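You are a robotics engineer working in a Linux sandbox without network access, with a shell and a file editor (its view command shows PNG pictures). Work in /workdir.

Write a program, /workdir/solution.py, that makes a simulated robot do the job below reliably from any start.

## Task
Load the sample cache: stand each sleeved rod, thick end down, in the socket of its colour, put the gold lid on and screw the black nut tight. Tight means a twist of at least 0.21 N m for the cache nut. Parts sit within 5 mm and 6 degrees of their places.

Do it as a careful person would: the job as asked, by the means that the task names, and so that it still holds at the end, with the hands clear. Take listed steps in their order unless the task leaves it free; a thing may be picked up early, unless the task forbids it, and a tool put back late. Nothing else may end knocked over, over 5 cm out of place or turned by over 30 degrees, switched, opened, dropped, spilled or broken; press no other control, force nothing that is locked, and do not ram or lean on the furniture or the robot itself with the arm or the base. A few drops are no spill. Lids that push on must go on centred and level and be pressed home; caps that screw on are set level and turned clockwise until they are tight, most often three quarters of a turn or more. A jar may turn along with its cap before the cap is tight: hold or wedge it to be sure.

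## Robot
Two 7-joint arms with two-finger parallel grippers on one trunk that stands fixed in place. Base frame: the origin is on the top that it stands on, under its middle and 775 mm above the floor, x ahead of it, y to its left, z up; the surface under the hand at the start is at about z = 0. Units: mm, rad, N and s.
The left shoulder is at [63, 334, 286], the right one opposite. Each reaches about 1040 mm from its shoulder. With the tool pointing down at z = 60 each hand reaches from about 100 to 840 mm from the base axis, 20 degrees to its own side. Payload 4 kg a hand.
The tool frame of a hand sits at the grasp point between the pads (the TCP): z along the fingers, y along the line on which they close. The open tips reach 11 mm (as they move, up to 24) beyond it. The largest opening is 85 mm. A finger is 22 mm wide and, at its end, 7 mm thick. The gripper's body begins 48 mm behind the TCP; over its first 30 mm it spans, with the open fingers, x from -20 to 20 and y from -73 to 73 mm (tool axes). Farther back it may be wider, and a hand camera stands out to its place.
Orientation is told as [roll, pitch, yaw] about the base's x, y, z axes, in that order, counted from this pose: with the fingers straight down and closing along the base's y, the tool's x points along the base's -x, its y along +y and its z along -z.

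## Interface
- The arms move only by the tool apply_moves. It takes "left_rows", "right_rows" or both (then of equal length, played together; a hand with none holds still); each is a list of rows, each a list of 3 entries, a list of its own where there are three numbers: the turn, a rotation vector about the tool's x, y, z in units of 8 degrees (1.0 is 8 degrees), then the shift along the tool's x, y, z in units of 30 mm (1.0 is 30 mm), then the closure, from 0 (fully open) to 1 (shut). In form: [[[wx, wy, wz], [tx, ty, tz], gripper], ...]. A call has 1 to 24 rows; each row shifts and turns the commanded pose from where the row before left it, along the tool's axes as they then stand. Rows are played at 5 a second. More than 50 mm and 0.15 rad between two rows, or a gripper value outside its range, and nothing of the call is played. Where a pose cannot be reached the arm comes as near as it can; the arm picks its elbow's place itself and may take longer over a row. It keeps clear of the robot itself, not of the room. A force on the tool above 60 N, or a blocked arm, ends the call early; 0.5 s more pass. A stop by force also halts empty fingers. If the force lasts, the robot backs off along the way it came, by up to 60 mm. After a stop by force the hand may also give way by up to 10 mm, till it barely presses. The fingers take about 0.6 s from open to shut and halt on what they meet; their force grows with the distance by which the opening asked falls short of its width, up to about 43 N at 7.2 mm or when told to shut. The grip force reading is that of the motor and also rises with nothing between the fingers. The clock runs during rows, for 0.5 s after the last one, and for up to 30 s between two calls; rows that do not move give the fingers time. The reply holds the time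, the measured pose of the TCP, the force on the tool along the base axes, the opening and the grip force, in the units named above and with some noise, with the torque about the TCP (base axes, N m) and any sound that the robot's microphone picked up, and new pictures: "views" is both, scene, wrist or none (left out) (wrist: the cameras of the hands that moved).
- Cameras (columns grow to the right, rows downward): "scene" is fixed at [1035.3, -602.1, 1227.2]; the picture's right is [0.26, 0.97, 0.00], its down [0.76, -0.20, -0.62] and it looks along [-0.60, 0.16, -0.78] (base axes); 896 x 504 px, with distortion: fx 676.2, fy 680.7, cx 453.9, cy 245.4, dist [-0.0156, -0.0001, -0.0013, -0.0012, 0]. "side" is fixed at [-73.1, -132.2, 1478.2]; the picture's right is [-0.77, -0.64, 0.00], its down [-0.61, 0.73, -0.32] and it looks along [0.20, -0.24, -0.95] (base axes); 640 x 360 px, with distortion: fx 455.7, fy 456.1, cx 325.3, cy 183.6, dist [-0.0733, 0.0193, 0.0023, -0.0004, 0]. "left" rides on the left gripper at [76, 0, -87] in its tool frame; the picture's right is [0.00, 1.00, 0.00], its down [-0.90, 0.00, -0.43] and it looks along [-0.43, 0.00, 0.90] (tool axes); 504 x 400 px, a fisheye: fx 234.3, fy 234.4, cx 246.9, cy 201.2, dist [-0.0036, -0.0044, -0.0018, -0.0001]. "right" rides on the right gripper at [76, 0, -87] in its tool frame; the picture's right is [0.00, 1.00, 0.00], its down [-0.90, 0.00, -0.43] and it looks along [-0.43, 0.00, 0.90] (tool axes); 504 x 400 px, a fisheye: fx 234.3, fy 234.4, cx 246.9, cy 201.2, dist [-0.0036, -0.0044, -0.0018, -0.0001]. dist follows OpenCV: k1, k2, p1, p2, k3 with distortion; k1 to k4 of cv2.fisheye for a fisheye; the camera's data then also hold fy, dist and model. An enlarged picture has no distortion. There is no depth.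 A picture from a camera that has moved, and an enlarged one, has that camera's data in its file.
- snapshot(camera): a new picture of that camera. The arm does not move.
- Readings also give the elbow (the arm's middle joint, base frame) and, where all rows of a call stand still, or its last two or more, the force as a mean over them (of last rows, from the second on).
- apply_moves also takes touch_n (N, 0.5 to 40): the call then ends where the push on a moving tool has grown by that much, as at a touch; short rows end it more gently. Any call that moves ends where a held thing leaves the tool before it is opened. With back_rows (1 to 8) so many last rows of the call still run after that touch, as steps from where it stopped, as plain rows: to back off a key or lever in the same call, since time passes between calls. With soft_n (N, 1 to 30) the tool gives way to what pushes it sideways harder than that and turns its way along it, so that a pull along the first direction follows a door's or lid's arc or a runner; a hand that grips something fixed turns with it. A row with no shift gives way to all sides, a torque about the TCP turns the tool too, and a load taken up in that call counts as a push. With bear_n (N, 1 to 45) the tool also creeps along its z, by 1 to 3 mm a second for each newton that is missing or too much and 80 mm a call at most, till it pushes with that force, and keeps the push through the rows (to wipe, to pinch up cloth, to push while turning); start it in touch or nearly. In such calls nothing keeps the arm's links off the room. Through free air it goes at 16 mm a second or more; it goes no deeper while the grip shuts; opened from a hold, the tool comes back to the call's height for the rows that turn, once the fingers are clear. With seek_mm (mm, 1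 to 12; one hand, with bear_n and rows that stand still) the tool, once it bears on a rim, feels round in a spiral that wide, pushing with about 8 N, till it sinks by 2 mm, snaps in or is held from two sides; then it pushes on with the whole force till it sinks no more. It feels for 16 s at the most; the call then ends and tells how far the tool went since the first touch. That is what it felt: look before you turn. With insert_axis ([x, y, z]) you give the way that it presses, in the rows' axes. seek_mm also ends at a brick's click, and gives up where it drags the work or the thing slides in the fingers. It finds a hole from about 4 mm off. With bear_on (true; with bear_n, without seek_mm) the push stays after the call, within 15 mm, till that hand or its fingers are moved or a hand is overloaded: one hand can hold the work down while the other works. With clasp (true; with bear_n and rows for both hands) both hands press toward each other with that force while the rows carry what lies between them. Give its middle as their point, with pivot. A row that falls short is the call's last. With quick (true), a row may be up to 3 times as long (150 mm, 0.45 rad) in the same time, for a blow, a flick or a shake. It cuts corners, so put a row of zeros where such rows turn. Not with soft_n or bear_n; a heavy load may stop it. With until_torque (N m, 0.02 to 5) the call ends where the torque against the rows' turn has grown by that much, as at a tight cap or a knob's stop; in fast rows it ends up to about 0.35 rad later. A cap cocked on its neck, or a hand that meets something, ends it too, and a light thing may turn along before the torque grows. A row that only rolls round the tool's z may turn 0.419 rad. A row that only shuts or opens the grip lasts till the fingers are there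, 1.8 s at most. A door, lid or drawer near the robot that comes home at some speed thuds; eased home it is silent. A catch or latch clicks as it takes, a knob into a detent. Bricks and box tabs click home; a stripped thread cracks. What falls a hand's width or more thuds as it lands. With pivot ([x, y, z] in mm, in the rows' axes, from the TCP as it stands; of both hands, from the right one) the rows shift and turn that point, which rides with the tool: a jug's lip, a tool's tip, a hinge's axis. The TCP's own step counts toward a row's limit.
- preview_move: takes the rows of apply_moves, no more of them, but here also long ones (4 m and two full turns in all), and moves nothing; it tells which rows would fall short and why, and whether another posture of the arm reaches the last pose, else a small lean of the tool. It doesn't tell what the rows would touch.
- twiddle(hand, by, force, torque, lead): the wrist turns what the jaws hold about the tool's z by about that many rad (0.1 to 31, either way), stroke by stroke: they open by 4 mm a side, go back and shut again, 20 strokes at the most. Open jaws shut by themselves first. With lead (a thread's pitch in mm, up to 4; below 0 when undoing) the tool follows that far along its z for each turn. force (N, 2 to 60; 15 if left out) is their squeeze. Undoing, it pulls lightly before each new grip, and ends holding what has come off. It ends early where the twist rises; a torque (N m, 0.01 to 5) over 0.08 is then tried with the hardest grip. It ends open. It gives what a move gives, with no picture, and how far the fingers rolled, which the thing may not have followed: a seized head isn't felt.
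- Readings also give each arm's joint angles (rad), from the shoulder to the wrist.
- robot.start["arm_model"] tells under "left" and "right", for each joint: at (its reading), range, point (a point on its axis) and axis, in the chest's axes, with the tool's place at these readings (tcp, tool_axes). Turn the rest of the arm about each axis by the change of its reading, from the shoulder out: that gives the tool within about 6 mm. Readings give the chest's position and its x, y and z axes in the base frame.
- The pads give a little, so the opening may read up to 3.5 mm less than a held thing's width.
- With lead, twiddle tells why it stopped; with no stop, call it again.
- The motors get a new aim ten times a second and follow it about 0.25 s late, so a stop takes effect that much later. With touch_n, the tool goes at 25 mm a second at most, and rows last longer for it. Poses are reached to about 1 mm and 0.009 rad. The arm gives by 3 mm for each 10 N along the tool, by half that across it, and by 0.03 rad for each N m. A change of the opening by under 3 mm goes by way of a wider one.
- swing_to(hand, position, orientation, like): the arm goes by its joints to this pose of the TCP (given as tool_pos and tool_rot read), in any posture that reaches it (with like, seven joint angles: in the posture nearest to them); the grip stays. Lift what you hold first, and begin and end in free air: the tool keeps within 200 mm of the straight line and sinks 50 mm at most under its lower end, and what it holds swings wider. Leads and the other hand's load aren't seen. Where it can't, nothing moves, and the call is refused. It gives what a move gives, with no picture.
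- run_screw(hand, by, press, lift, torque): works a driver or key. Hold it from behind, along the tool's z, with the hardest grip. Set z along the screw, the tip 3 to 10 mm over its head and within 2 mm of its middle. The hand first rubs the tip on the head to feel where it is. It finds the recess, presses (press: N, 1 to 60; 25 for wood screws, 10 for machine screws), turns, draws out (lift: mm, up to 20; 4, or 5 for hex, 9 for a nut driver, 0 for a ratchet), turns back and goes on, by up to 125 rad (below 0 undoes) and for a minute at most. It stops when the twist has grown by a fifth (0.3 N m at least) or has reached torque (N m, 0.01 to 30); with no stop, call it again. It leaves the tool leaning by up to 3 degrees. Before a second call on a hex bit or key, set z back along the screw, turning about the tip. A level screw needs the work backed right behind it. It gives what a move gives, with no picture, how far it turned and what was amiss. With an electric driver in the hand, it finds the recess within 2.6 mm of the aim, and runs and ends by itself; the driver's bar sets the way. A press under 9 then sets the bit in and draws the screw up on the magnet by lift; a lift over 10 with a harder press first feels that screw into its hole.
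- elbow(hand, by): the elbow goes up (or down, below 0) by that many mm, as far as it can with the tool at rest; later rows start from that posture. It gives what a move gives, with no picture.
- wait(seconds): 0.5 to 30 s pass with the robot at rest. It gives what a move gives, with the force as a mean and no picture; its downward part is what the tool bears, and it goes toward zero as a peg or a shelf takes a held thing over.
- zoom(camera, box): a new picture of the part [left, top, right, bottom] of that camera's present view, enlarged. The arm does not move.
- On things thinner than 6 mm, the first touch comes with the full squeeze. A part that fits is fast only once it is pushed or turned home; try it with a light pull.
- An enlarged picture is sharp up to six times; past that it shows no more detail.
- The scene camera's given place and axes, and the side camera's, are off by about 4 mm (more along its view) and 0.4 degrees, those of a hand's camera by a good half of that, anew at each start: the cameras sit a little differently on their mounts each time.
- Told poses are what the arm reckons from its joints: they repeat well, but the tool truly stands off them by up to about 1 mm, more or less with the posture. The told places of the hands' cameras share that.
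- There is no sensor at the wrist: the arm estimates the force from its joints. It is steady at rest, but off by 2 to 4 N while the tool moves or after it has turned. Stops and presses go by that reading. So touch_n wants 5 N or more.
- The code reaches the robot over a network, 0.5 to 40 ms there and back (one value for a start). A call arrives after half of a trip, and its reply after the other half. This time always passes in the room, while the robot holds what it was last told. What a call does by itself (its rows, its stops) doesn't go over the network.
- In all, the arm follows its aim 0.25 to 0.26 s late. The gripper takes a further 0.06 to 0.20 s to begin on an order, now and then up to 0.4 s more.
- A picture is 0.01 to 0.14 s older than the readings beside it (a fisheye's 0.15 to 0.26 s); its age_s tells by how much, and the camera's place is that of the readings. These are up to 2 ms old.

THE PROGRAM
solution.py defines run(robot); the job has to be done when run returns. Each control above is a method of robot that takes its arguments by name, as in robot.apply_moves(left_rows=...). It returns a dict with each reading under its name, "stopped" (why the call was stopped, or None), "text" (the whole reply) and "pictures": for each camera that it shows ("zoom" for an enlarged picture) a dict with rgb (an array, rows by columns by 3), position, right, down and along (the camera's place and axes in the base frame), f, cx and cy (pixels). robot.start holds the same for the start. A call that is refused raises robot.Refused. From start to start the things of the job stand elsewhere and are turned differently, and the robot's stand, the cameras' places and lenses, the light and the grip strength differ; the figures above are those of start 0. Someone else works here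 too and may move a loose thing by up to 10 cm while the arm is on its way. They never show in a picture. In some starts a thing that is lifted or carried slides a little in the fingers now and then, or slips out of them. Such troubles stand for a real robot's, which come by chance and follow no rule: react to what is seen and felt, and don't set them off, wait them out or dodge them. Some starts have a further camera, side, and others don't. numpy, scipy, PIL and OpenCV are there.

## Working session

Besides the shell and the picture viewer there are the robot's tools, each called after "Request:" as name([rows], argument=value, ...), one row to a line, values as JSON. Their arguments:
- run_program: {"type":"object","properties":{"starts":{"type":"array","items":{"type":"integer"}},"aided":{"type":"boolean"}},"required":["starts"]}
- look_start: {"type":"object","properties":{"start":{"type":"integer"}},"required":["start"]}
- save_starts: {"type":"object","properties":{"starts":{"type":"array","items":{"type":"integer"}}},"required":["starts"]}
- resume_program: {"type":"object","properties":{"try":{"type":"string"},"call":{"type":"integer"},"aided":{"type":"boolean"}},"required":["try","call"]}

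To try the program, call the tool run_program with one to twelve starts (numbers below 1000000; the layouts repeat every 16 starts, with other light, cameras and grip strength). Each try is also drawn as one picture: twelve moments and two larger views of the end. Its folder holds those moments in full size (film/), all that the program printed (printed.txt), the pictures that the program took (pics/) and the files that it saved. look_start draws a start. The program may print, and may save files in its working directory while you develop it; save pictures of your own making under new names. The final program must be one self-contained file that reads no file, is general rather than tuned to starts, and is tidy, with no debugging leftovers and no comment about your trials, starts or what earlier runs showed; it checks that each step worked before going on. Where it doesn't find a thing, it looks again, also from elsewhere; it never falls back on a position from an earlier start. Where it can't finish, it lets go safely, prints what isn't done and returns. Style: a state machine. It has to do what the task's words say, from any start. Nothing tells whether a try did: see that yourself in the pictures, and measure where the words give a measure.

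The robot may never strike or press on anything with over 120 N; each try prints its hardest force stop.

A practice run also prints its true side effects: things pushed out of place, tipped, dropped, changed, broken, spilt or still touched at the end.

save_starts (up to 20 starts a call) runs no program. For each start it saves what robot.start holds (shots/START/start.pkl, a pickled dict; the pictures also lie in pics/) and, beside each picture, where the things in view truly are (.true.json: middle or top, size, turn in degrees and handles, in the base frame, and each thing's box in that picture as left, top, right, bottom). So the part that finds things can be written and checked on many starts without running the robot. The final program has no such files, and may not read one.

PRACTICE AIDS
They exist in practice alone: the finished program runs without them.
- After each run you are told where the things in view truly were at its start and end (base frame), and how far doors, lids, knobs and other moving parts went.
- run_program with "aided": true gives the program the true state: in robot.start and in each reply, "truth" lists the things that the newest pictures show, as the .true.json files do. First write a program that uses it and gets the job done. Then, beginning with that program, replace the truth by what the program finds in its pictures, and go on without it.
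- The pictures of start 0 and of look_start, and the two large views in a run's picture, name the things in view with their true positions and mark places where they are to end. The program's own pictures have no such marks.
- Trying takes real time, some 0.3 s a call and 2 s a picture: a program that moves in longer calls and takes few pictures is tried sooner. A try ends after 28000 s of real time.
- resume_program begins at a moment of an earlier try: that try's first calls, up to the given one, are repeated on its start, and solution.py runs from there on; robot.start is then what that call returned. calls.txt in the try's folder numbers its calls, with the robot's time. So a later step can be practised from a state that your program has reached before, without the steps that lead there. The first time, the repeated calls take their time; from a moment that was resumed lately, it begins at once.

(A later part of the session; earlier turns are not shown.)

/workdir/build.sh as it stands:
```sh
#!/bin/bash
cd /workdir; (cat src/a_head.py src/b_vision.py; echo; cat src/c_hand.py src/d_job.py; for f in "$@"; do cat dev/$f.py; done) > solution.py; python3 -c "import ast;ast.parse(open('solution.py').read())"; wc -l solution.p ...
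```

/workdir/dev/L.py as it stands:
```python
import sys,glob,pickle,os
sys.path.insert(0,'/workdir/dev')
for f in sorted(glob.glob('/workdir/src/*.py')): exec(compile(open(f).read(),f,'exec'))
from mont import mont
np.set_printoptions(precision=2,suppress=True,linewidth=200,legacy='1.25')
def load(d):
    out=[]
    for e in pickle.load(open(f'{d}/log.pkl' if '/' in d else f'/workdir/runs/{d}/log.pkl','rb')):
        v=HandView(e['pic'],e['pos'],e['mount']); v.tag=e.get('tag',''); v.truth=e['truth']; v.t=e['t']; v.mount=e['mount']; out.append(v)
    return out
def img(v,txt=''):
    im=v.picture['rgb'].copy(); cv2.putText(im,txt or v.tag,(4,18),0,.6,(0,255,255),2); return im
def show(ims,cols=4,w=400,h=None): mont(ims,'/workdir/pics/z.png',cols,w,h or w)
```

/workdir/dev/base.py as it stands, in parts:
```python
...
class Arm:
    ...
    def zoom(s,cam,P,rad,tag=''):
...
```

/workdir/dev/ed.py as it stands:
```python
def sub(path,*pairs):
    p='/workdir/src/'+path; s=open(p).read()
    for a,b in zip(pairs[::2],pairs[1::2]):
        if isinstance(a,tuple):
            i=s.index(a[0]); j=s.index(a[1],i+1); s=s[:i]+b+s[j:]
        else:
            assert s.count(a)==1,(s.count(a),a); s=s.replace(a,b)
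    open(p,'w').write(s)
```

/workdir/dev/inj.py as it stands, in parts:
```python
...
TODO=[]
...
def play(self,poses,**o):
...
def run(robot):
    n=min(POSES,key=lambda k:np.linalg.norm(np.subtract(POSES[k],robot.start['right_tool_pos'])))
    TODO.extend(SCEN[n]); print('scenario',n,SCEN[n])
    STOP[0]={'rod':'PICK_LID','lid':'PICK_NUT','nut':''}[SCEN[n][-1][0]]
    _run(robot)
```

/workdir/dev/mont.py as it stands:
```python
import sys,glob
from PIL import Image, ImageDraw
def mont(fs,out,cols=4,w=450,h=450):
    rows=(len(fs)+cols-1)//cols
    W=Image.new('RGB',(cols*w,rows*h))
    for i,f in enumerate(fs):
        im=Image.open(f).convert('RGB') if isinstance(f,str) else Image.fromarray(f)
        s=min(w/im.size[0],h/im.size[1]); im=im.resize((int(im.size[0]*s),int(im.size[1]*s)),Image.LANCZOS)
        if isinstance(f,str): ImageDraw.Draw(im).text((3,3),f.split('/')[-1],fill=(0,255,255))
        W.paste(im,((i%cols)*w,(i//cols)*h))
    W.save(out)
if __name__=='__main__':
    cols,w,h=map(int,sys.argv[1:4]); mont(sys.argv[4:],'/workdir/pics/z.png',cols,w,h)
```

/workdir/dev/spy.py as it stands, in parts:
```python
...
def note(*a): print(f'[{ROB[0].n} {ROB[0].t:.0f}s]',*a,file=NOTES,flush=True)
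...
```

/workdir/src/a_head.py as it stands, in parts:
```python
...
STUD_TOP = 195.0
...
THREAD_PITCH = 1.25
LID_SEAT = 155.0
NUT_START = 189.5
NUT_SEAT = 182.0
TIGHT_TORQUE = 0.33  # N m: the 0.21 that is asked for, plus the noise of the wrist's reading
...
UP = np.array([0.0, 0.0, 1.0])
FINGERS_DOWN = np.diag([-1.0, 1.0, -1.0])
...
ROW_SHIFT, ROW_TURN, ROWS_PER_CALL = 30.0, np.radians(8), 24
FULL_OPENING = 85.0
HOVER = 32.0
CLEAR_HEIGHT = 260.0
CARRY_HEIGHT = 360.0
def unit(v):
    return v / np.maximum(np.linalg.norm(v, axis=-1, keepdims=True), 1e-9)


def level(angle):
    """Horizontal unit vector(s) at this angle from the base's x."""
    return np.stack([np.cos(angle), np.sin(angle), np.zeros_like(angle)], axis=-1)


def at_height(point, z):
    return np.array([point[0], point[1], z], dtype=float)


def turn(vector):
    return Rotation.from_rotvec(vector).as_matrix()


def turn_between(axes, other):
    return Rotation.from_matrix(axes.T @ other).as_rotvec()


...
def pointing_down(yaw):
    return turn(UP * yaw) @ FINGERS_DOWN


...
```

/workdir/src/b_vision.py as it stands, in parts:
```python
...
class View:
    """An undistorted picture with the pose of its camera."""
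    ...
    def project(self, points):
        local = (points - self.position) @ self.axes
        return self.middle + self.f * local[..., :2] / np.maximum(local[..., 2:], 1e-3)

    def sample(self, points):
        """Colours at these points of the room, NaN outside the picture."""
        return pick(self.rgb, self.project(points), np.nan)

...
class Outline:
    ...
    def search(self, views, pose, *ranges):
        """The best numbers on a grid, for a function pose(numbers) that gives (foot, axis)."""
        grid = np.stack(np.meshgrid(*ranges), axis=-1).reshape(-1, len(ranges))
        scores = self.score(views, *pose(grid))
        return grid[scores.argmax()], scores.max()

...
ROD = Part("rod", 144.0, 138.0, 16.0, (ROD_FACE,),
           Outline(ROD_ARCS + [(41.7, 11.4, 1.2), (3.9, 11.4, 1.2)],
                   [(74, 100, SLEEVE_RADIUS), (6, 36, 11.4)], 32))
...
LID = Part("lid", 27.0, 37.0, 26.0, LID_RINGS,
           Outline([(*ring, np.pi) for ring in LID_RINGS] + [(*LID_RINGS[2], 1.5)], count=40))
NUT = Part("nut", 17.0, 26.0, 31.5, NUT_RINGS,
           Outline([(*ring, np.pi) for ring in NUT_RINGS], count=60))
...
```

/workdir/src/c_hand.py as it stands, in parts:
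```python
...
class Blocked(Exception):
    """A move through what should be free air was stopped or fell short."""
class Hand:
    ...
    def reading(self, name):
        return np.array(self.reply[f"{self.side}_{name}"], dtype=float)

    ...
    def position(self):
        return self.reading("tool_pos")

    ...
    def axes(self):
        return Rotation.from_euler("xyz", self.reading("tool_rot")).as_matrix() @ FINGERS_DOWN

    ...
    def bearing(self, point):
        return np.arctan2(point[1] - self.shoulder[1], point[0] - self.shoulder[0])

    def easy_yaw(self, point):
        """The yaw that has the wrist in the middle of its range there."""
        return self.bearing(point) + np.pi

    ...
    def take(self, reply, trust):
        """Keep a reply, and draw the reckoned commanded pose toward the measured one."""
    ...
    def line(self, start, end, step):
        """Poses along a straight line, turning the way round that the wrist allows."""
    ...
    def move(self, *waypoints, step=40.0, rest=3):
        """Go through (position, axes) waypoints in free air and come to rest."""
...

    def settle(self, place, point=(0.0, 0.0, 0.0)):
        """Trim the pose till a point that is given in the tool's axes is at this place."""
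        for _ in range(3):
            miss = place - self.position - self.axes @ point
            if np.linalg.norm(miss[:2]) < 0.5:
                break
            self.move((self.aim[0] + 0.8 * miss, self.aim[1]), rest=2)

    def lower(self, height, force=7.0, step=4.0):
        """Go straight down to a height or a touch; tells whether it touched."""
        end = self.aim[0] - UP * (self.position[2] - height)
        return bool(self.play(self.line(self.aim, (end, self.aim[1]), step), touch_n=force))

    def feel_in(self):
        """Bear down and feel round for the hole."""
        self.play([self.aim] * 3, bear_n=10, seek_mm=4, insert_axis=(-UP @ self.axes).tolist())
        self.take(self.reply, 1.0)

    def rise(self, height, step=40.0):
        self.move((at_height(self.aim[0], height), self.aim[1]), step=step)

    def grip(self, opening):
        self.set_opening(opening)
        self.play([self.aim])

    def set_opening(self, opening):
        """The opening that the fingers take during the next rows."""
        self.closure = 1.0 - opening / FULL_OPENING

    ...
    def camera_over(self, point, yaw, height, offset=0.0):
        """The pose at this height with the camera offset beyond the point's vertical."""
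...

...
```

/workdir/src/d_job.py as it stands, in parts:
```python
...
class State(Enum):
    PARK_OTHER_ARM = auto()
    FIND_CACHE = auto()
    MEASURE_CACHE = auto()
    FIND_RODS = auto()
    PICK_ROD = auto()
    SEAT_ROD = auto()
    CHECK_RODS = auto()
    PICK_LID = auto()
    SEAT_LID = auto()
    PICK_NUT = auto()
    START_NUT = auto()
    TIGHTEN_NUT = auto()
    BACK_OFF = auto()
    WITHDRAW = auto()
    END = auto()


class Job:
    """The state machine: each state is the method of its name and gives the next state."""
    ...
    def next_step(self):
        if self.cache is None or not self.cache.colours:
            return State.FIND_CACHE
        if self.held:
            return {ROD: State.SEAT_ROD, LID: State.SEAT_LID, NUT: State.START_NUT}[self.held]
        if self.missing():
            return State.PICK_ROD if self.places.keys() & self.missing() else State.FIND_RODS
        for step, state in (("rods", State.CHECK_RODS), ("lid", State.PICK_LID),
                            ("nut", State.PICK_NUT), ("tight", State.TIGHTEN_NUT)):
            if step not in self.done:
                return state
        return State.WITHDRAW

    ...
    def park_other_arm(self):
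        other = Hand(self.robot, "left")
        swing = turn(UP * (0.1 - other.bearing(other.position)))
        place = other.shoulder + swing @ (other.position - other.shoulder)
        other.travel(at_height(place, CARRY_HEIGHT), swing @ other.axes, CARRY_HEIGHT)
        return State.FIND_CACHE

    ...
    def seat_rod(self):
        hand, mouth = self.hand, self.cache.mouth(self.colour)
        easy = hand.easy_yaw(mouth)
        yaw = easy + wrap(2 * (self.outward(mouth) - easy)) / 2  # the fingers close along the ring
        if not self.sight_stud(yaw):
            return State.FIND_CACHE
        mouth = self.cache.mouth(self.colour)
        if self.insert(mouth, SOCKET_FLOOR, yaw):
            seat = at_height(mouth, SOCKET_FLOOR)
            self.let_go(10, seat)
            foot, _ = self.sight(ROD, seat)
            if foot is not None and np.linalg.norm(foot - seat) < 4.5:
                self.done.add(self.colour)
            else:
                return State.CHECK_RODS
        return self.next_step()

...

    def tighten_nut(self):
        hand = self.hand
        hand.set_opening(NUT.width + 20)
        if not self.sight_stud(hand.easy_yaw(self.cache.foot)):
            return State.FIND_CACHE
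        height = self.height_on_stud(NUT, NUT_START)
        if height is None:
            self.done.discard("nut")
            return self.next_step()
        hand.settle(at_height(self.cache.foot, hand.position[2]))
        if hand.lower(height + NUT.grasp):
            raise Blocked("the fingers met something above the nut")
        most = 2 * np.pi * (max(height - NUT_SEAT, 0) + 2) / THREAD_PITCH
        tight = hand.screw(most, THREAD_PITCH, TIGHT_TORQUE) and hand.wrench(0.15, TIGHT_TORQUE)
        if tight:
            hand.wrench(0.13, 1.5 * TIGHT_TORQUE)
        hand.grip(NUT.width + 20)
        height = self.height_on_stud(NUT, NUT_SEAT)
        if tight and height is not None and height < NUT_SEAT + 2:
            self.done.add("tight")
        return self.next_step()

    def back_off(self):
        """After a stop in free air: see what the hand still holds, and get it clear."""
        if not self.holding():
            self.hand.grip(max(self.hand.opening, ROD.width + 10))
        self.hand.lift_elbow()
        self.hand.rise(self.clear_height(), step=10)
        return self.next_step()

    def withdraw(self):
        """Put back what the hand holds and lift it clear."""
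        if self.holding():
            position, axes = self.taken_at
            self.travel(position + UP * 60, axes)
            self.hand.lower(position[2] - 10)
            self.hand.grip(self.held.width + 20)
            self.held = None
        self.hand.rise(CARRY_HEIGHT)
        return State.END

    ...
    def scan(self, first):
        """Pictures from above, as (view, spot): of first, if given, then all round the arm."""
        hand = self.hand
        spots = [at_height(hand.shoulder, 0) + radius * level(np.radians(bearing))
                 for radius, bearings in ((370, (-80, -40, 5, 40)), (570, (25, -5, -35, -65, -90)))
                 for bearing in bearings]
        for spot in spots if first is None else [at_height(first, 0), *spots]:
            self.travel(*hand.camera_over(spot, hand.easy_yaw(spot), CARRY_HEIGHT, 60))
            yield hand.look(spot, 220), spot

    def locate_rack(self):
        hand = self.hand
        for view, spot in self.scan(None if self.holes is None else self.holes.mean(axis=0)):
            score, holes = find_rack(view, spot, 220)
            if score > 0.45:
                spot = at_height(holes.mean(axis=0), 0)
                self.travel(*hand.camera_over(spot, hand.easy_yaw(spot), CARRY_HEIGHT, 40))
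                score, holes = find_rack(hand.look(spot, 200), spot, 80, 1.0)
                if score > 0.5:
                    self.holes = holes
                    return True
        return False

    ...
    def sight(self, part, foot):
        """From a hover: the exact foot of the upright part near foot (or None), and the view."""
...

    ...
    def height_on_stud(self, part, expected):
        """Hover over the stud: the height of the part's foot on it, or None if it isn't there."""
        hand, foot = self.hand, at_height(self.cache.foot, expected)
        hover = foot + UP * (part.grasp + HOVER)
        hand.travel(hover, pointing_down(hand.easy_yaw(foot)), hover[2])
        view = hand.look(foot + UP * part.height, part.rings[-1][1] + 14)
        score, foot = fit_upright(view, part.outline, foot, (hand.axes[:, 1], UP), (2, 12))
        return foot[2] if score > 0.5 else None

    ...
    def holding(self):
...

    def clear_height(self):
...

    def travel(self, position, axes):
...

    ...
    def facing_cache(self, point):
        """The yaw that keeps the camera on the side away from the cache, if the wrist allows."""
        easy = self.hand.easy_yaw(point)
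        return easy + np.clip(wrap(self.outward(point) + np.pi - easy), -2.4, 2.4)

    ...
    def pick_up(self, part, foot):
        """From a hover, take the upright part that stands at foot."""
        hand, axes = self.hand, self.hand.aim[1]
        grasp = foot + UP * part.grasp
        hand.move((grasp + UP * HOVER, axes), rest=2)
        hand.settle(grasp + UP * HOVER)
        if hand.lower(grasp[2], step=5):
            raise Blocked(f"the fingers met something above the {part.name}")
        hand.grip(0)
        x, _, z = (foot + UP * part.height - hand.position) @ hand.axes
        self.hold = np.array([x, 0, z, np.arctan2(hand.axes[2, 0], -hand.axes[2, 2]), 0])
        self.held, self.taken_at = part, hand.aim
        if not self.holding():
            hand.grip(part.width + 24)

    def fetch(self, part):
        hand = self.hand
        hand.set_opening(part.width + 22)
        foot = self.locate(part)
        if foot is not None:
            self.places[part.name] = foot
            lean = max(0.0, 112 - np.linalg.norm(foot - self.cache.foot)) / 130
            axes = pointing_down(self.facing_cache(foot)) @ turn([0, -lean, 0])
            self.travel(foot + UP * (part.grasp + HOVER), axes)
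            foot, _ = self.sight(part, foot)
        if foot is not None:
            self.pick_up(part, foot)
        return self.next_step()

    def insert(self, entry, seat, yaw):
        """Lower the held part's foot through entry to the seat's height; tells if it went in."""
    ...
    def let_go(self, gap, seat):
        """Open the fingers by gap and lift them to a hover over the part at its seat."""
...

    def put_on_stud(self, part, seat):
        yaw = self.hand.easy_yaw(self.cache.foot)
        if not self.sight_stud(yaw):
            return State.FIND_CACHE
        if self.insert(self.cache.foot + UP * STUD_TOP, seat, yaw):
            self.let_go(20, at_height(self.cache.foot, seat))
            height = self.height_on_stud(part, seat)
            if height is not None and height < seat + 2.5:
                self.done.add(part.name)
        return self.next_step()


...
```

```bash
cd /workdir && cat > dev/prof.py <<'E'

def run(robot):
    import pickle
    np.set_printoptions(precision=2,suppress=True,linewidth=200)
    j=Job(robot); j.park_other_arm(); h=j.hand
    cam=np.array(robot.start['pictures']['scene']['position']); p=np.array([480,-480,330.])
    y=unit(cam-p-np.array([0,0,60])); z=unit(-UP-y*(-UP@y)); out=[]
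    for sgn in (1,):
        ax=np.array([np.cross(sgn*y,z),sgn*y,z]).T
        rot=Rotation.from_matrix(ax@FINGERS_DOWN).as_euler('xyz')
        r=robot.swing_to(hand='right',position=p.tolist(),orientation=rot.tolist(),like=[0.3,.3,0,1.5,0,1.3,0]); h.take(r,1); print(r['text'])
        h.grip(50)
        v=robot.start['pictures']['scene']; V=View(v,cam,np.array([v['right'],v['down'],v['along']]).T)
        c=V.project(h.position-100*h.axes[:,2]); b=[int(max(c[0]-110,0)),int(max(c[1]-110,0)),int(c[0]+110),int(c[1]+110)]
        out.append((robot.zoom(camera='scene',box=b)['pictures']['zoom'],h.position,h.axes))
    pickle.dump(out,open('prof.pkl','wb'))
    for radius,bearings in ((370, (-80, -40, 5, 40)), (570, (25, -5, -35, -65, -90))):
        for b in bearings:
            spot=at_height(h.shoulder, 0) + radius * level(np.radians(b))
            pos,ax=h.camera_over(spot,h.easy_yaw(spot),CARRY_HEIGHT,60)
            rot=Rotation.from_matrix(ax@FINGERS_DOWN).as_euler('xyz')
            r=robot.swing_to(hand='right',position=pos.tolist(),orientation=rot.tolist(),like=[-h.bearing(pos),.3,0,1.5,0,1.3,0]); h.take(r,1)
            print(r['time_s'],h.position-pos,turn_between(ax,h.axes),h.reading('joint angles'),r['stopped'])
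E
./build.sh prof; python3 - <<'E'
import re,glob,numpy as np
Q=[]
for f in glob.glob('/workdir/runs/01[234]_*/trace.txt'):
    q=np.array([eval(m) for m in re.findall(r' q (\[.*?\])',open(f).read())]); Q.append((f[-20:-10],q.min(0),q.max(0)))
print(np.min([q[1] for q in Q],0),np.max([q[2] for q in Q],0))
print(sorted(round(q[2][0],1) for q in Q)[-8:])
E
```

```text
1090 solution.py
[-1.588 -0.883 -0.813  1.143 -0.899  0.393 -3.067] [0.995 1.267 2.389 2.525 0.827 2.061 1.955]
[np.float64(0.5), np.float64(0.5), np.float64(0.5), np.float64(0.5), np.float64(0.6), np.float64(0.8), np.float64(0.8), np.float64(1.0)]
```

Request:
run_program(starts=[0], aided=true)

```text
start 0: the program ran to its end; ended at 47 s after 13 calls; force stops 0; side effects: none; picture: runs/016_start0/film.png
truly, at the start (base frame, mm): sleeved rod middle [460.0, -321.0, 80.0], turned 166.0 degrees; sleeved rod middle [466.0, -380.0, 80.0], turned -144.0 degrees; sleeved rod middle [454.0, -261.0, 80.0], turned 116.0 degrees; sleeved rod middle [400.0, -327.0, 80.0], turned -34.0 degrees; sleeved rod middle [472.0, -440.0, 80.0], turned -94.0 degrees; sleeved rod middle [413.0, -446.0, 80.0], turned 66.0 degrees; cache lid middle [20.0, -835.0, 14.0], turned -84.0 degrees; cache nut middle [121.0, -804.0, 9.0], turned 122.0 degrees; rod rack middle [433.0, -354.0, 21.0], turned -84.0 degrees; weighing cup middle [480.0, -560.0, 40.0], turned -90.0 degrees; soil tamper middle [240.0, -220.0, 68.0], turned -90.0 degrees; soil cup middle [620.0, -550.0, 48.0], turned -90.0 degrees; soil scoop middle [610.0, -350.0, 21.0], turned -90.0 degrees; bench scale middle [510.0, -730.0, 9.0], turned -90.0 degrees
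truly, at the end (base frame, mm): sleeved rod middle [460.0, -321.0, 80.0], turned 166.0 degrees; sleeved rod middle [466.0, -380.0, 80.0], turned -144.0 degrees; sleeved rod middle [454.0, -261.0, 80.0], turned 116.0 degrees; sleeved rod middle [400.0, -327.0, 80.0], turned -34.0 degrees; sleeved rod middle [472.0, -440.0, 80.0], turned -94.0 degrees; sleeved rod middle [413.0, -446.0, 80.0], turned 66.0 degrees; cache lid middle [20.0, -835.0, 14.0], turned -84.0 degrees; cache nut middle [121.0, -804.0, 9.0], turned 122.0 degrees; sample cache middle [85.0, -645.0, 98.0], turned -90.0 degrees; tote lid middle [901.0, 191.0, 123.0], turned -84.0 degrees; tote lid middle [902.0, 197.0, 110.0], turned -84.0 degrees
truly, parts that move: bench scale tare button slides from 0 (shut) to 2 (open) mm: -0 at the start, -0 to -0 on the way, -0 at the end
time_s: 14.9
left_tool_pos: [579.4, 382.5, 360.8]
left_tool_rot: [0.0, 0.0, 0.796]
left_contact_force: [-1.8, 0.8, -0.5]
left_torque: [-0.14, -0.25, 0.27]
left_grip_width: 85.3
left_grip_force: 0.1
left_joint angles: [0.044, 0.52, 0.29, 1.002, -0.143, 1.637, 2.546]
left_elbow: [270.1, 327.1, 650.1]
right_tool_pos: [480.0, -480.3, 329.8]
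right_tool_rot: [0.972, 0.002, -1.789]
right_contact_force: [0.5, 0.5, -2.6]
right_torque: [-0.31, -0.34, -0.22]
right_grip_width: 85.3
right_grip_force: 0.1
right_joint angles: [0.387, -0.195, 0.778, 2.393, 0.723, -0.087, 1.054]
right_elbow: [-8.9, -366.0, 699.0]
chest position: [-0.1, 0.1, 286.0]
chest axes: [[1.0, 0.0, 0.0], [0.0, 1.0, 0.0], [0.0, 0.0, 1.0]]
22.4 [ 0.16 -0.48  0.  ] [0. 0. 0.] [ 0.75 -0.78  1.18  1.61  0.73  1.81 -0.89] None
25.9 [-0.19  0.2   0.1 ] [-0. -0.  0.] [-0.01  0.11  0.78  1.6  -0.07  1.46  0.1 ] None
28.9 [-0.35 -0.09 -0.1 ] [-0. -0.  0.] [-0.01  0.1  -0.12  1.58  0.02  1.46 -0.02] None
30.9 [-0.39  0.1  -0.6 ] [-0.   -0.01 -0.01] [ 0.14  0.15 -0.65  1.56  0.09  1.47 -0.09] None
33.5 [0.64 0.1  0.7 ] [ 0.  0. -0.] [ 0.23  0.66 -0.51  0.81  0.3   1.72 -0.16] None
35.8 [ 0.11 -0.68  0.  ] [-0.  0. -0.] [-0.05  0.61  0.1   0.83 -0.06  1.7   0.04] None
38.3 [-0.44 -0.51 -0.5 ] [-0. -0. -0.] [-0.29  0.68  0.82  0.85 -0.48  1.77  0.27] None
44.4 [ 0.3  -0.04 -0.4 ] [-0.  0.  0.] [ 1.54 -0.97  1.48  0.87  1.14  2.01 -0.53] None
47.0 [ 0.6 -0.2 -0.2] [ 0. -0. -0.] [ 1.11 -0.99  1.42  0.85  1.19  2.04 -0.54] None
```

```bash
cd /workdir && cat > dev/prof2.py <<'E'
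from L import *
(v,p,ax),=pickle.load(open('/workdir/runs/016_start0/prof.pkl','rb'))
V=View(v,np.array(v['position']),np.array([v['right'],v['down'],v['along']]).T)
xs=np.arange(-130,130,1/3); zs=np.arange(-270,40,1/3)
X,Z=np.meshgrid(xs,zs)
im=np.nan_to_num(V.sample(p+X[...,None]*ax[:,0]+Z[...,None]*ax[:,2])); im=(255*(im/255)**.6).astype(np.uint8)
for x in range(-120,130,20):
    cv2.line(im,((x+130)*3,0),((x+130)*3,2000),(0,255,255) if x else (255,0,0),1); cv2.putText(im,str(x),((x+130)*3+2,12),0,.4,(255,255,0),1)
for z in range(-260,40,20):
    cv2.line(im,(0,(z+270)*3),(2000,(z+270)*3),(0,255,255) if z else (255,0,0),1); cv2.putText(im,str(z),(2,(z+270)*3-2),0,.4,(255,255,0),1)
cv2.imwrite('/workdir/pics/z.png',im[...,::-1])
E
python3 dev/prof2.py
```

```text
(no output)
```

View /workdir/pics/z.png

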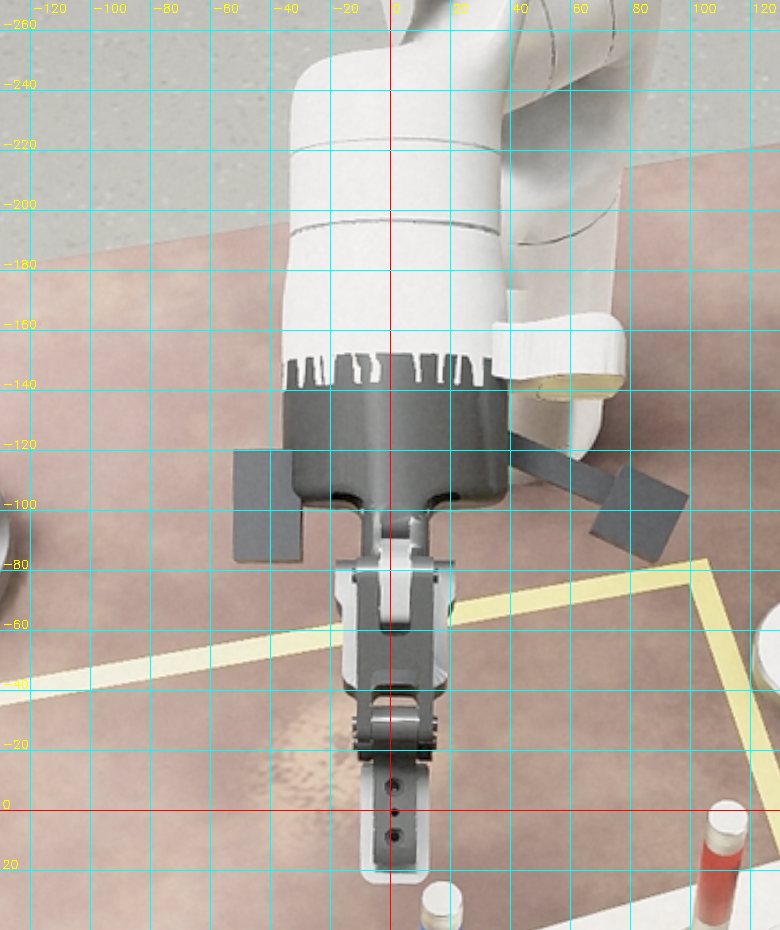

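```bash
cd /workdir && python3 - <<'E'
import re,glob,numpy as np
np.set_printoptions(precision=2,suppress=True,linewidth=200)
R=[]
for f in sorted(glob.glob('/workdir/runs/01[234]_*/trace.txt')):
    L=[l for l in open(f)]
    q=np.array([eval(re.search(r' q (\[.*?\])',l)[1]) for l in L]); R.append((q[:,1].min(),q[:,2].max(),f,L,q))
R.sort(key=lambda r:-r[1])
print([(r[2][14:-10],round(float(r[0]),1),round(float(r[1]),1)) for r in R[:14]])
for r in R[:1]:
    for l,q in list(zip(r[3],r[4]))[:22]: print(l.split()[0],l.split()[1],re.search(r'\} [\d.]+ (\[.*?\] \[.*?\])',l)[1],q)
R.sort(key=lambda r:r[4][:,6].min())
for r in R[:4]:
    i=r[4][:,6].argmin(); print(r[2],r[3][i][:260])
E
```

```text
[('012_start23', -0.2, 2.4), ('014_start50', -0.9, 2.4), ('012_start22', -0.7, 2.0), ('013_start38', -0.7, 2.0), ('013_start36', -0.4, 2.0), ('013_start35', -0.4, 2.0), ('014_start45', -0.2, 2.0), ('013_start33', -0.2, 2.0), ('014_start47', -0.2, 1.9), ('013_start42', -0.2, 1.9), ('013_start32', -0.2, 1.9), ('013_start34', -0.2, 1.9), ('014_start52', -0.2, 1.9), ('014_start54', -0.5, 1.9)]
1 apply_moves [414.8, -627.6, 282.3] [0.002, -0.002, -0.002] [-0.56  0.39  0.21  1.46 -0.08  1.31 -2.37]
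2 apply_moves [121.4, -679.3, 360.5] [-0.002, 0.0, 1.743] [-1.3   0.1   0.11  1.58 -0.01  1.46  0.02]
4 apply_moves [162.2, -637.9, 259.3] [0.002, 0.002, 0.089] [-1.09  0.1   0.18  1.92 -0.02  1.13 -1.78]
7 apply_moves [52.9, -647.1, 259.5] [0.002, 0.002, 0.089] [-1.27  0.08  0.35  1.95 -0.03  1.13 -1.42]
10 apply_moves [121.6, -641.0, 260.0] [0.007, 0.0, -3.058] [-1.24  0.07  0.15  1.95 -0.01  1.12  1.48]
11 apply_moves [121.5, -641.0, 260.0] [0.007, 0.0, -3.06] [-1.24  0.07  0.15  1.95 -0.01  1.12  1.48]
14 apply_moves [12.0, -650.9, 259.8] [-0.002, 0.003, -3.051] [-1.44  0.09  0.32  1.93 -0.04  1.13  1.86]
17 apply_moves [121.7, -679.2, 360.0] [0.0, 0.002, 1.749] [-1.13  0.09  0.3   1.59 -0.03  1.46  0.04]
19 apply_moves [331.6, -558.1, 359.8] [-0.002, -0.002, 2.44] [-0.73  0.1  -0.03  1.58  0.    1.46 -0.  ]
21 apply_moves [412.5, -299.2, 360.0] [0.0, 0.004, -3.056] [-0.35  0.12 -0.5   1.57  0.06  1.46 -0.07]
23 apply_moves [402.6, -298.6, 359.7] [0.0, 0.002, -3.046] [-0.36  0.1  -0.5   1.6   0.05  1.45 -0.05]
25 apply_moves [485.8, -376.8, 188.2] [0.002, 0.002, 3.033] [-0.37  0.44 -0.36  1.74  0.18  0.99 -0.17]
27 apply_moves [473.8, -318.0, 188.4] [0.002, 0.0, -3.112] [-0.27  0.41 -0.41  1.79  0.19  0.98 -0.18]
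29 apply_moves [461.3, -259.7, 187.8] [0.0, 0.0, -2.967] [-0.16  0.41 -0.45  1.81  0.21  0.97 -0.2 ]
31 apply_moves [449.3, -200.9, 188.3] [-0.002, 0.0, -2.822] [-0.06  0.43 -0.52  1.8   0.25  0.98 -0.24]
33 apply_moves [390.3, -212.6, 188.0] [0.0, 0.0, -2.8] [-0.1   0.3  -0.55  1.98  0.2   0.91 -0.21]
35 apply_moves [403.0, -271.9, 187.7] [0.0, 0.0, -2.971] [-0.22  0.29 -0.48  1.99  0.17  0.91 -0.17]
37 apply_moves [415.2, -330.2, 188.1] [0.002, 0.002, 3.142] [-0.33  0.29 -0.4   1.97  0.14  0.91 -0.15]
39 apply_moves [428.0, -389.2, 187.8] [-0.002, -0.005, 2.983] [-0.42  0.32 -0.33  1.91  0.13  0.93 -0.13]
41 apply_moves [428.1, -389.2, 187.9] [-0.002, -0.005, 2.983] [-0.42  0.32 -0.33  1.91  0.13  0.93 -0.13]
43 apply_moves [427.9, -389.2, 178.0] [-0.002, -0.005, 2.983] [-0.41  0.34 -0.33  1.93  0.13  0.9  -0.13]
44 apply_moves [428.1, -389.3, 145.9] [-0.002, -0.005, 2.983] [-0.42  0.4  -0.34  1.98  0.18  0.8  -0.18]
/workdir/runs/013_start38/trace.txt 198 twiddle {'hand': 'right', 'by': 25.0, 'force': 15, 'torque': 0.33, 'lead': 1.25} 415.6 [84.3, -645.0, 209.2] [-0.002, -0.014, -2.554] F [2.4, 2.4, 2.0] T [0.01, -0.05, 0.05] w 46.8 0.1 q [-0.436, 0.915, 1.946, 2.082, -0.829, 1.511, -3.067] fingers rolled: 
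/workdir/runs/013_start34/trace.txt 203 twiddle {'hand': 'right', 'by': 25.0, 'force': 15, 'torque': 0.33, 'lead': 1.25} 408.1 [84.1, -646.1, 210.3] [-0.01, -0.014, -2.545] F [5.5, -5.0, -15.2] T [1.09, 1.13, -0.34] w 47.6 0.1 q [-0.44, 0.916, 1.939, 2.07, -0.824, 1.515, -3.067] fingers rolled: 
/workdir/runs/012_start31/trace.txt 197 twiddle {'hand': 'right', 'by': np.float64(23.983023725134597), 'force': 15, 'torque': 0.33, 'lead': 1.25} 397.2 [84.5, -645.4, 209.2] [0.0, -0.007, -2.548] F [1.0, 1.0, -0.5] T [-0.71, 0.46, -0.01] w 47.7 0.1 q [-0.44, 0.904, 1.934, 2.079, -0.827, 1.506, 
/workdir/runs/012_start20/trace.txt 193 twiddle {'hand': 'right', 'by': np.float64(24.135516061029907), 'force': 15, 'torque': 0.33, 'lead': 1.25} 391.0 [84.7, -645.1, 209.0] [0.005, -0.002, -2.541] F [-3.2, -2.5, 4.1] T [0.49, -1.14, 0.04] w 46.1 0.1 q [-0.436, 0.887, 1.922, 2.082, -0.822, 1.49
```

```bash
cd /workdir/dev && python3 - <<'E'
from ed import sub
sub('c_hand.py',
'self.closure = 1.0 - opening / FULL_OPENING','self.closure = max(0.0, 1.0 - opening / FULL_OPENING)',
'''    def settle(self''','''    def swing(self, position, axes):
        """Go by the joints to a pose high over the table, ending with the elbow up."""
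        if self.position[2] < position[2] - 5:
            self.rise(position[2])
        angles = Rotation.from_matrix(axes @ FINGERS_DOWN).as_euler("xyz")
        posture = [float(self.bearing(position)), *ELBOW_UP]
        reply = self.robot.swing_to(hand=self.side, position=position.tolist(),
                                    orientation=angles.tolist(), like=posture)
        if self.take(reply, 1.0):
            raise Blocked(reply["stopped"])

    def settle(self''',
'''    def feel_in(self):''','''    def descend(self, height, force=7.0):
        """Go gently down to a height where nothing should be in the way."""
        if self.lower(height, force, 5.0):
            raise Blocked("the hand met something on its way down")

    def feel_in(self):''')
sub('a_head.py','FULL_OPENING = 85.0\n','ELBOW_UP = (0.3, 0.0, 1.5, 0.0, 1.3, 0.0)  # joints 2 to 7\nFULL_OPENING = 85.0\n',
'LID_SEAT = 155.0\n','LID_SEAT = 155.0\nLID_TOP = 167.0\n')
sub('d_job.py',
'    START_NUT = auto()\n','    START_NUT = auto()\n    CHECK_STUD = auto()\n',
('        swing = turn(UP * (0.1','        return State.FIND_CACHE'),'''        start = other.bearing(other.position)
        other.move(*[(at_height(other.shoulder + 480 * level(bearing), CARRY_HEIGHT),
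                      turn(UP * (bearing - start)) @ other.axes) for bearing in (start, 0.1)])
''',
'''    def tighten_nut(self):''','''    def check_stud(self):
        """See whether the part that is due, the lid or the nut, sits on the stud."""
        part, seat = (NUT, NUT_START) if "lid" in self.done else (LID, LID_SEAT)
        height = self.height_on_stud(part, seat)
        if height is not None and height < seat + 2.5:
            self.done.add(part.name)
        elif part is NUT:
            self.places[part.name] = at_height(self.cache.foot, LID_TOP)
        return self.next_step()

    def tighten_nut(self):''',
'''        if hand.lower(height + NUT.grasp):
            raise Blocked("the fingers met something above the nut")
''','''        hand.descend(height + NUT.grasp)
''',
('        if not self.holding():\n            self.hand.grip(max','    def withdraw'),'''        carried = self.held
        if not self.holding():
            self.hand.grip(max(self.hand.opening, (carried or ROD).width + 10))
        self.hand.rise(max(self.hand.position[2], self.clear_height()), step=10)
        if carried and not self.held:
            return State.CHECK_RODS if carried is ROD else State.CHECK_STUD
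        return self.next_step()

''',
'''[at_height(first, 0), *spots]:
            self.travel(*hand.camera_over''','''[first, *spots]:
            hand.swing(*hand.camera_over''',
'''        for view, spot in self.scan(None if self.holes is None else self.holes.mean(axis=0)):
''','''        last = None if self.holes is None else at_height(self.holes.mean(axis=0), 0)
        for view, spot in self.scan(last):
''',
'''        if hand.lower(grasp[2], step=5):
            raise Blocked(f"the fingers met something above the {part.name}")
''','''        hand.descend(grasp[2])
''',
('            lean = max(0.0, 112','            foot, _ = self.sight(part'),'''            lean = max(0.0, 120 - np.linalg.norm(foot - self.cache.foot)) / 95  # past the lid's rim
            axes = pointing_down(self.facing_cache(foot)) @ turn([0, -lean, 0])
            self.travel(at_height(foot, CLEAR_HEIGHT), axes)
            hand.descend(foot[2] + part.grasp + HOVER, 12)
            hand.move(hand.aim, rest=1)
''',
'easy), -2.4, 2.4)','easy), -2.7, 2.7)',
('''        if self.insert(self.cache.foot + UP * STUD_TOP, seat, yaw):''','''

def run(robot)'''),'''        if not self.insert(self.cache.foot + UP * STUD_TOP, seat, yaw):
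            return self.next_step()
        self.let_go(20, at_height(self.cache.foot, seat))
        return State.CHECK_STUD
''',
'''        hover = foot + UP * (part.grasp + HOVER)
        hand.travel(hover, pointing_down(hand.easy_yaw(foot)), hover[2])
''','''        hover = foot + UP * (part.grasp + HOVER)
        hand.set_opening(part.width + 20)
        hand.travel(hover, pointing_down(hand.easy_yaw(foot)), max(hand.aim[0][2], hover[2]))
''')
E
cd /workdir && grep -n "def fetch" -A18 src/d_job.py
```

```text
370:    def fetch(self, part):
371-        hand = self.hand
372-        hand.set_opening(part.width + 22)
373-        foot = self.locate(part)
374-        if foot is not None:
375-            self.places[part.name] = foot
376-            lean = max(0.0, 120 - np.linalg.norm(foot - self.cache.foot)) / 95  # past the lid's rim
377-            axes = pointing_down(self.facing_cache(foot)) @ turn([0, -lean, 0])
378-            self.travel(at_height(foot, CLEAR_HEIGHT), axes)
379-            hand.descend(foot[2] + part.grasp + HOVER, 12)
380-            hand.move(hand.aim, rest=1)
381-            foot, _ = self.sight(part, foot)
382-        if foot is not None:
383-            self.pick_up(part, foot)
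384-        return self.next_step()
385-
386-    def insert(self, entry, seat, yaw):
387-        """Lower the held part's foot through entry to the seat's height; tells if it went in."""
388-        hand = self.hand
```

```bash
cd /workdir/dev && python3 - <<'E'
from ed import sub
sub('c_hand.py','''    def rise(self''','''    def rest(self):
        self.play([self.aim] * 2)

    def rise(self''')
sub('d_job.py',
'hand.move(hand.aim, rest=1)','hand.rest()',
('        if height is not None and height < seat + 2.5:\n            self.done.add(part.name)\n        elif','        return self.next_step()'),
'''        if height is None:
            if part is NUT:
                self.places[part.name] = at_height(self.cache.foot, LID_TOP)
        elif height < seat + 4:
            self.done.add(part.name)
        else:
            self.pick_up(part, at_height(self.cache.foot, height))
''',
'''        hand.set_opening(NUT.width + 20)
        if not self.sight_stud''','''        if not self.sight_stud''',
('        carried = self.held\n','        if carried and not'),'''        hand, carried = self.hand, self.held
        if not self.holding() and hand.closure == 1:
            hand.grip(max(hand.opening, ROD.width) + 10)
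        hand.rise(max(hand.position[2], self.clear_height()), step=10)
''')
E
cd /workdir && cat >> dev/inj.py <<'E'
def fake(name,fn):
    f=getattr(Job,name)
    def g(self):
        for sc in list(TODO):
            if sc[2]==name and len(self.done)==sc[1]: TODO.remove(sc); note('FAKE',sc); fn(self,np.array(sc[3],float))
        return f(self)
    setattr(Job,name,g)
def shift_cache(j,d): j.cache.foot=j.cache.foot+d
def shift_rack(j,d):
    j.holes=j.holes+d; j.places={k:v+d for k,v in j.places.items()}
for _n in ('seat_rod','seat_lid','start_nut','tighten_nut'): fake(_n,shift_cache)
fake('pick_rod',shift_rack)
E
sed -i "s/'nut':''}/'nut':'TIGHTEN_NUT','all':''}/" dev/inj.py
cat > dev/sc1.py <<'E'
SCAN_ONLY=False
Job.MOST_VISITS=3
SCEN={0:[('rod',0,'lift',10),('rod',1,'down',195),('rod',2,'seat_rod',[40,-40,0]),('rod',3,'pick_rod',[-30,45,0])],
3:[('rod',0,'carry',10)],
5:[('lid',7,'seat_lid',[50,-30,0]),('nut',8,'start_nut',[-20,-55,0]),('all',9,'tighten_nut',[45,20,0])],
1:[('nut',0,'carry',10)],2:[('nut',0,'down',255)],4:[('lid',0,'carry',60)],
9:[('lid',0,'carry',10),('nut',0,'carry',10)],10:[('lid',0,'down',250),('nut',0,'down',230)]}
E
./build.sh spy inj sc1
```

```text
1232 solution.py
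```

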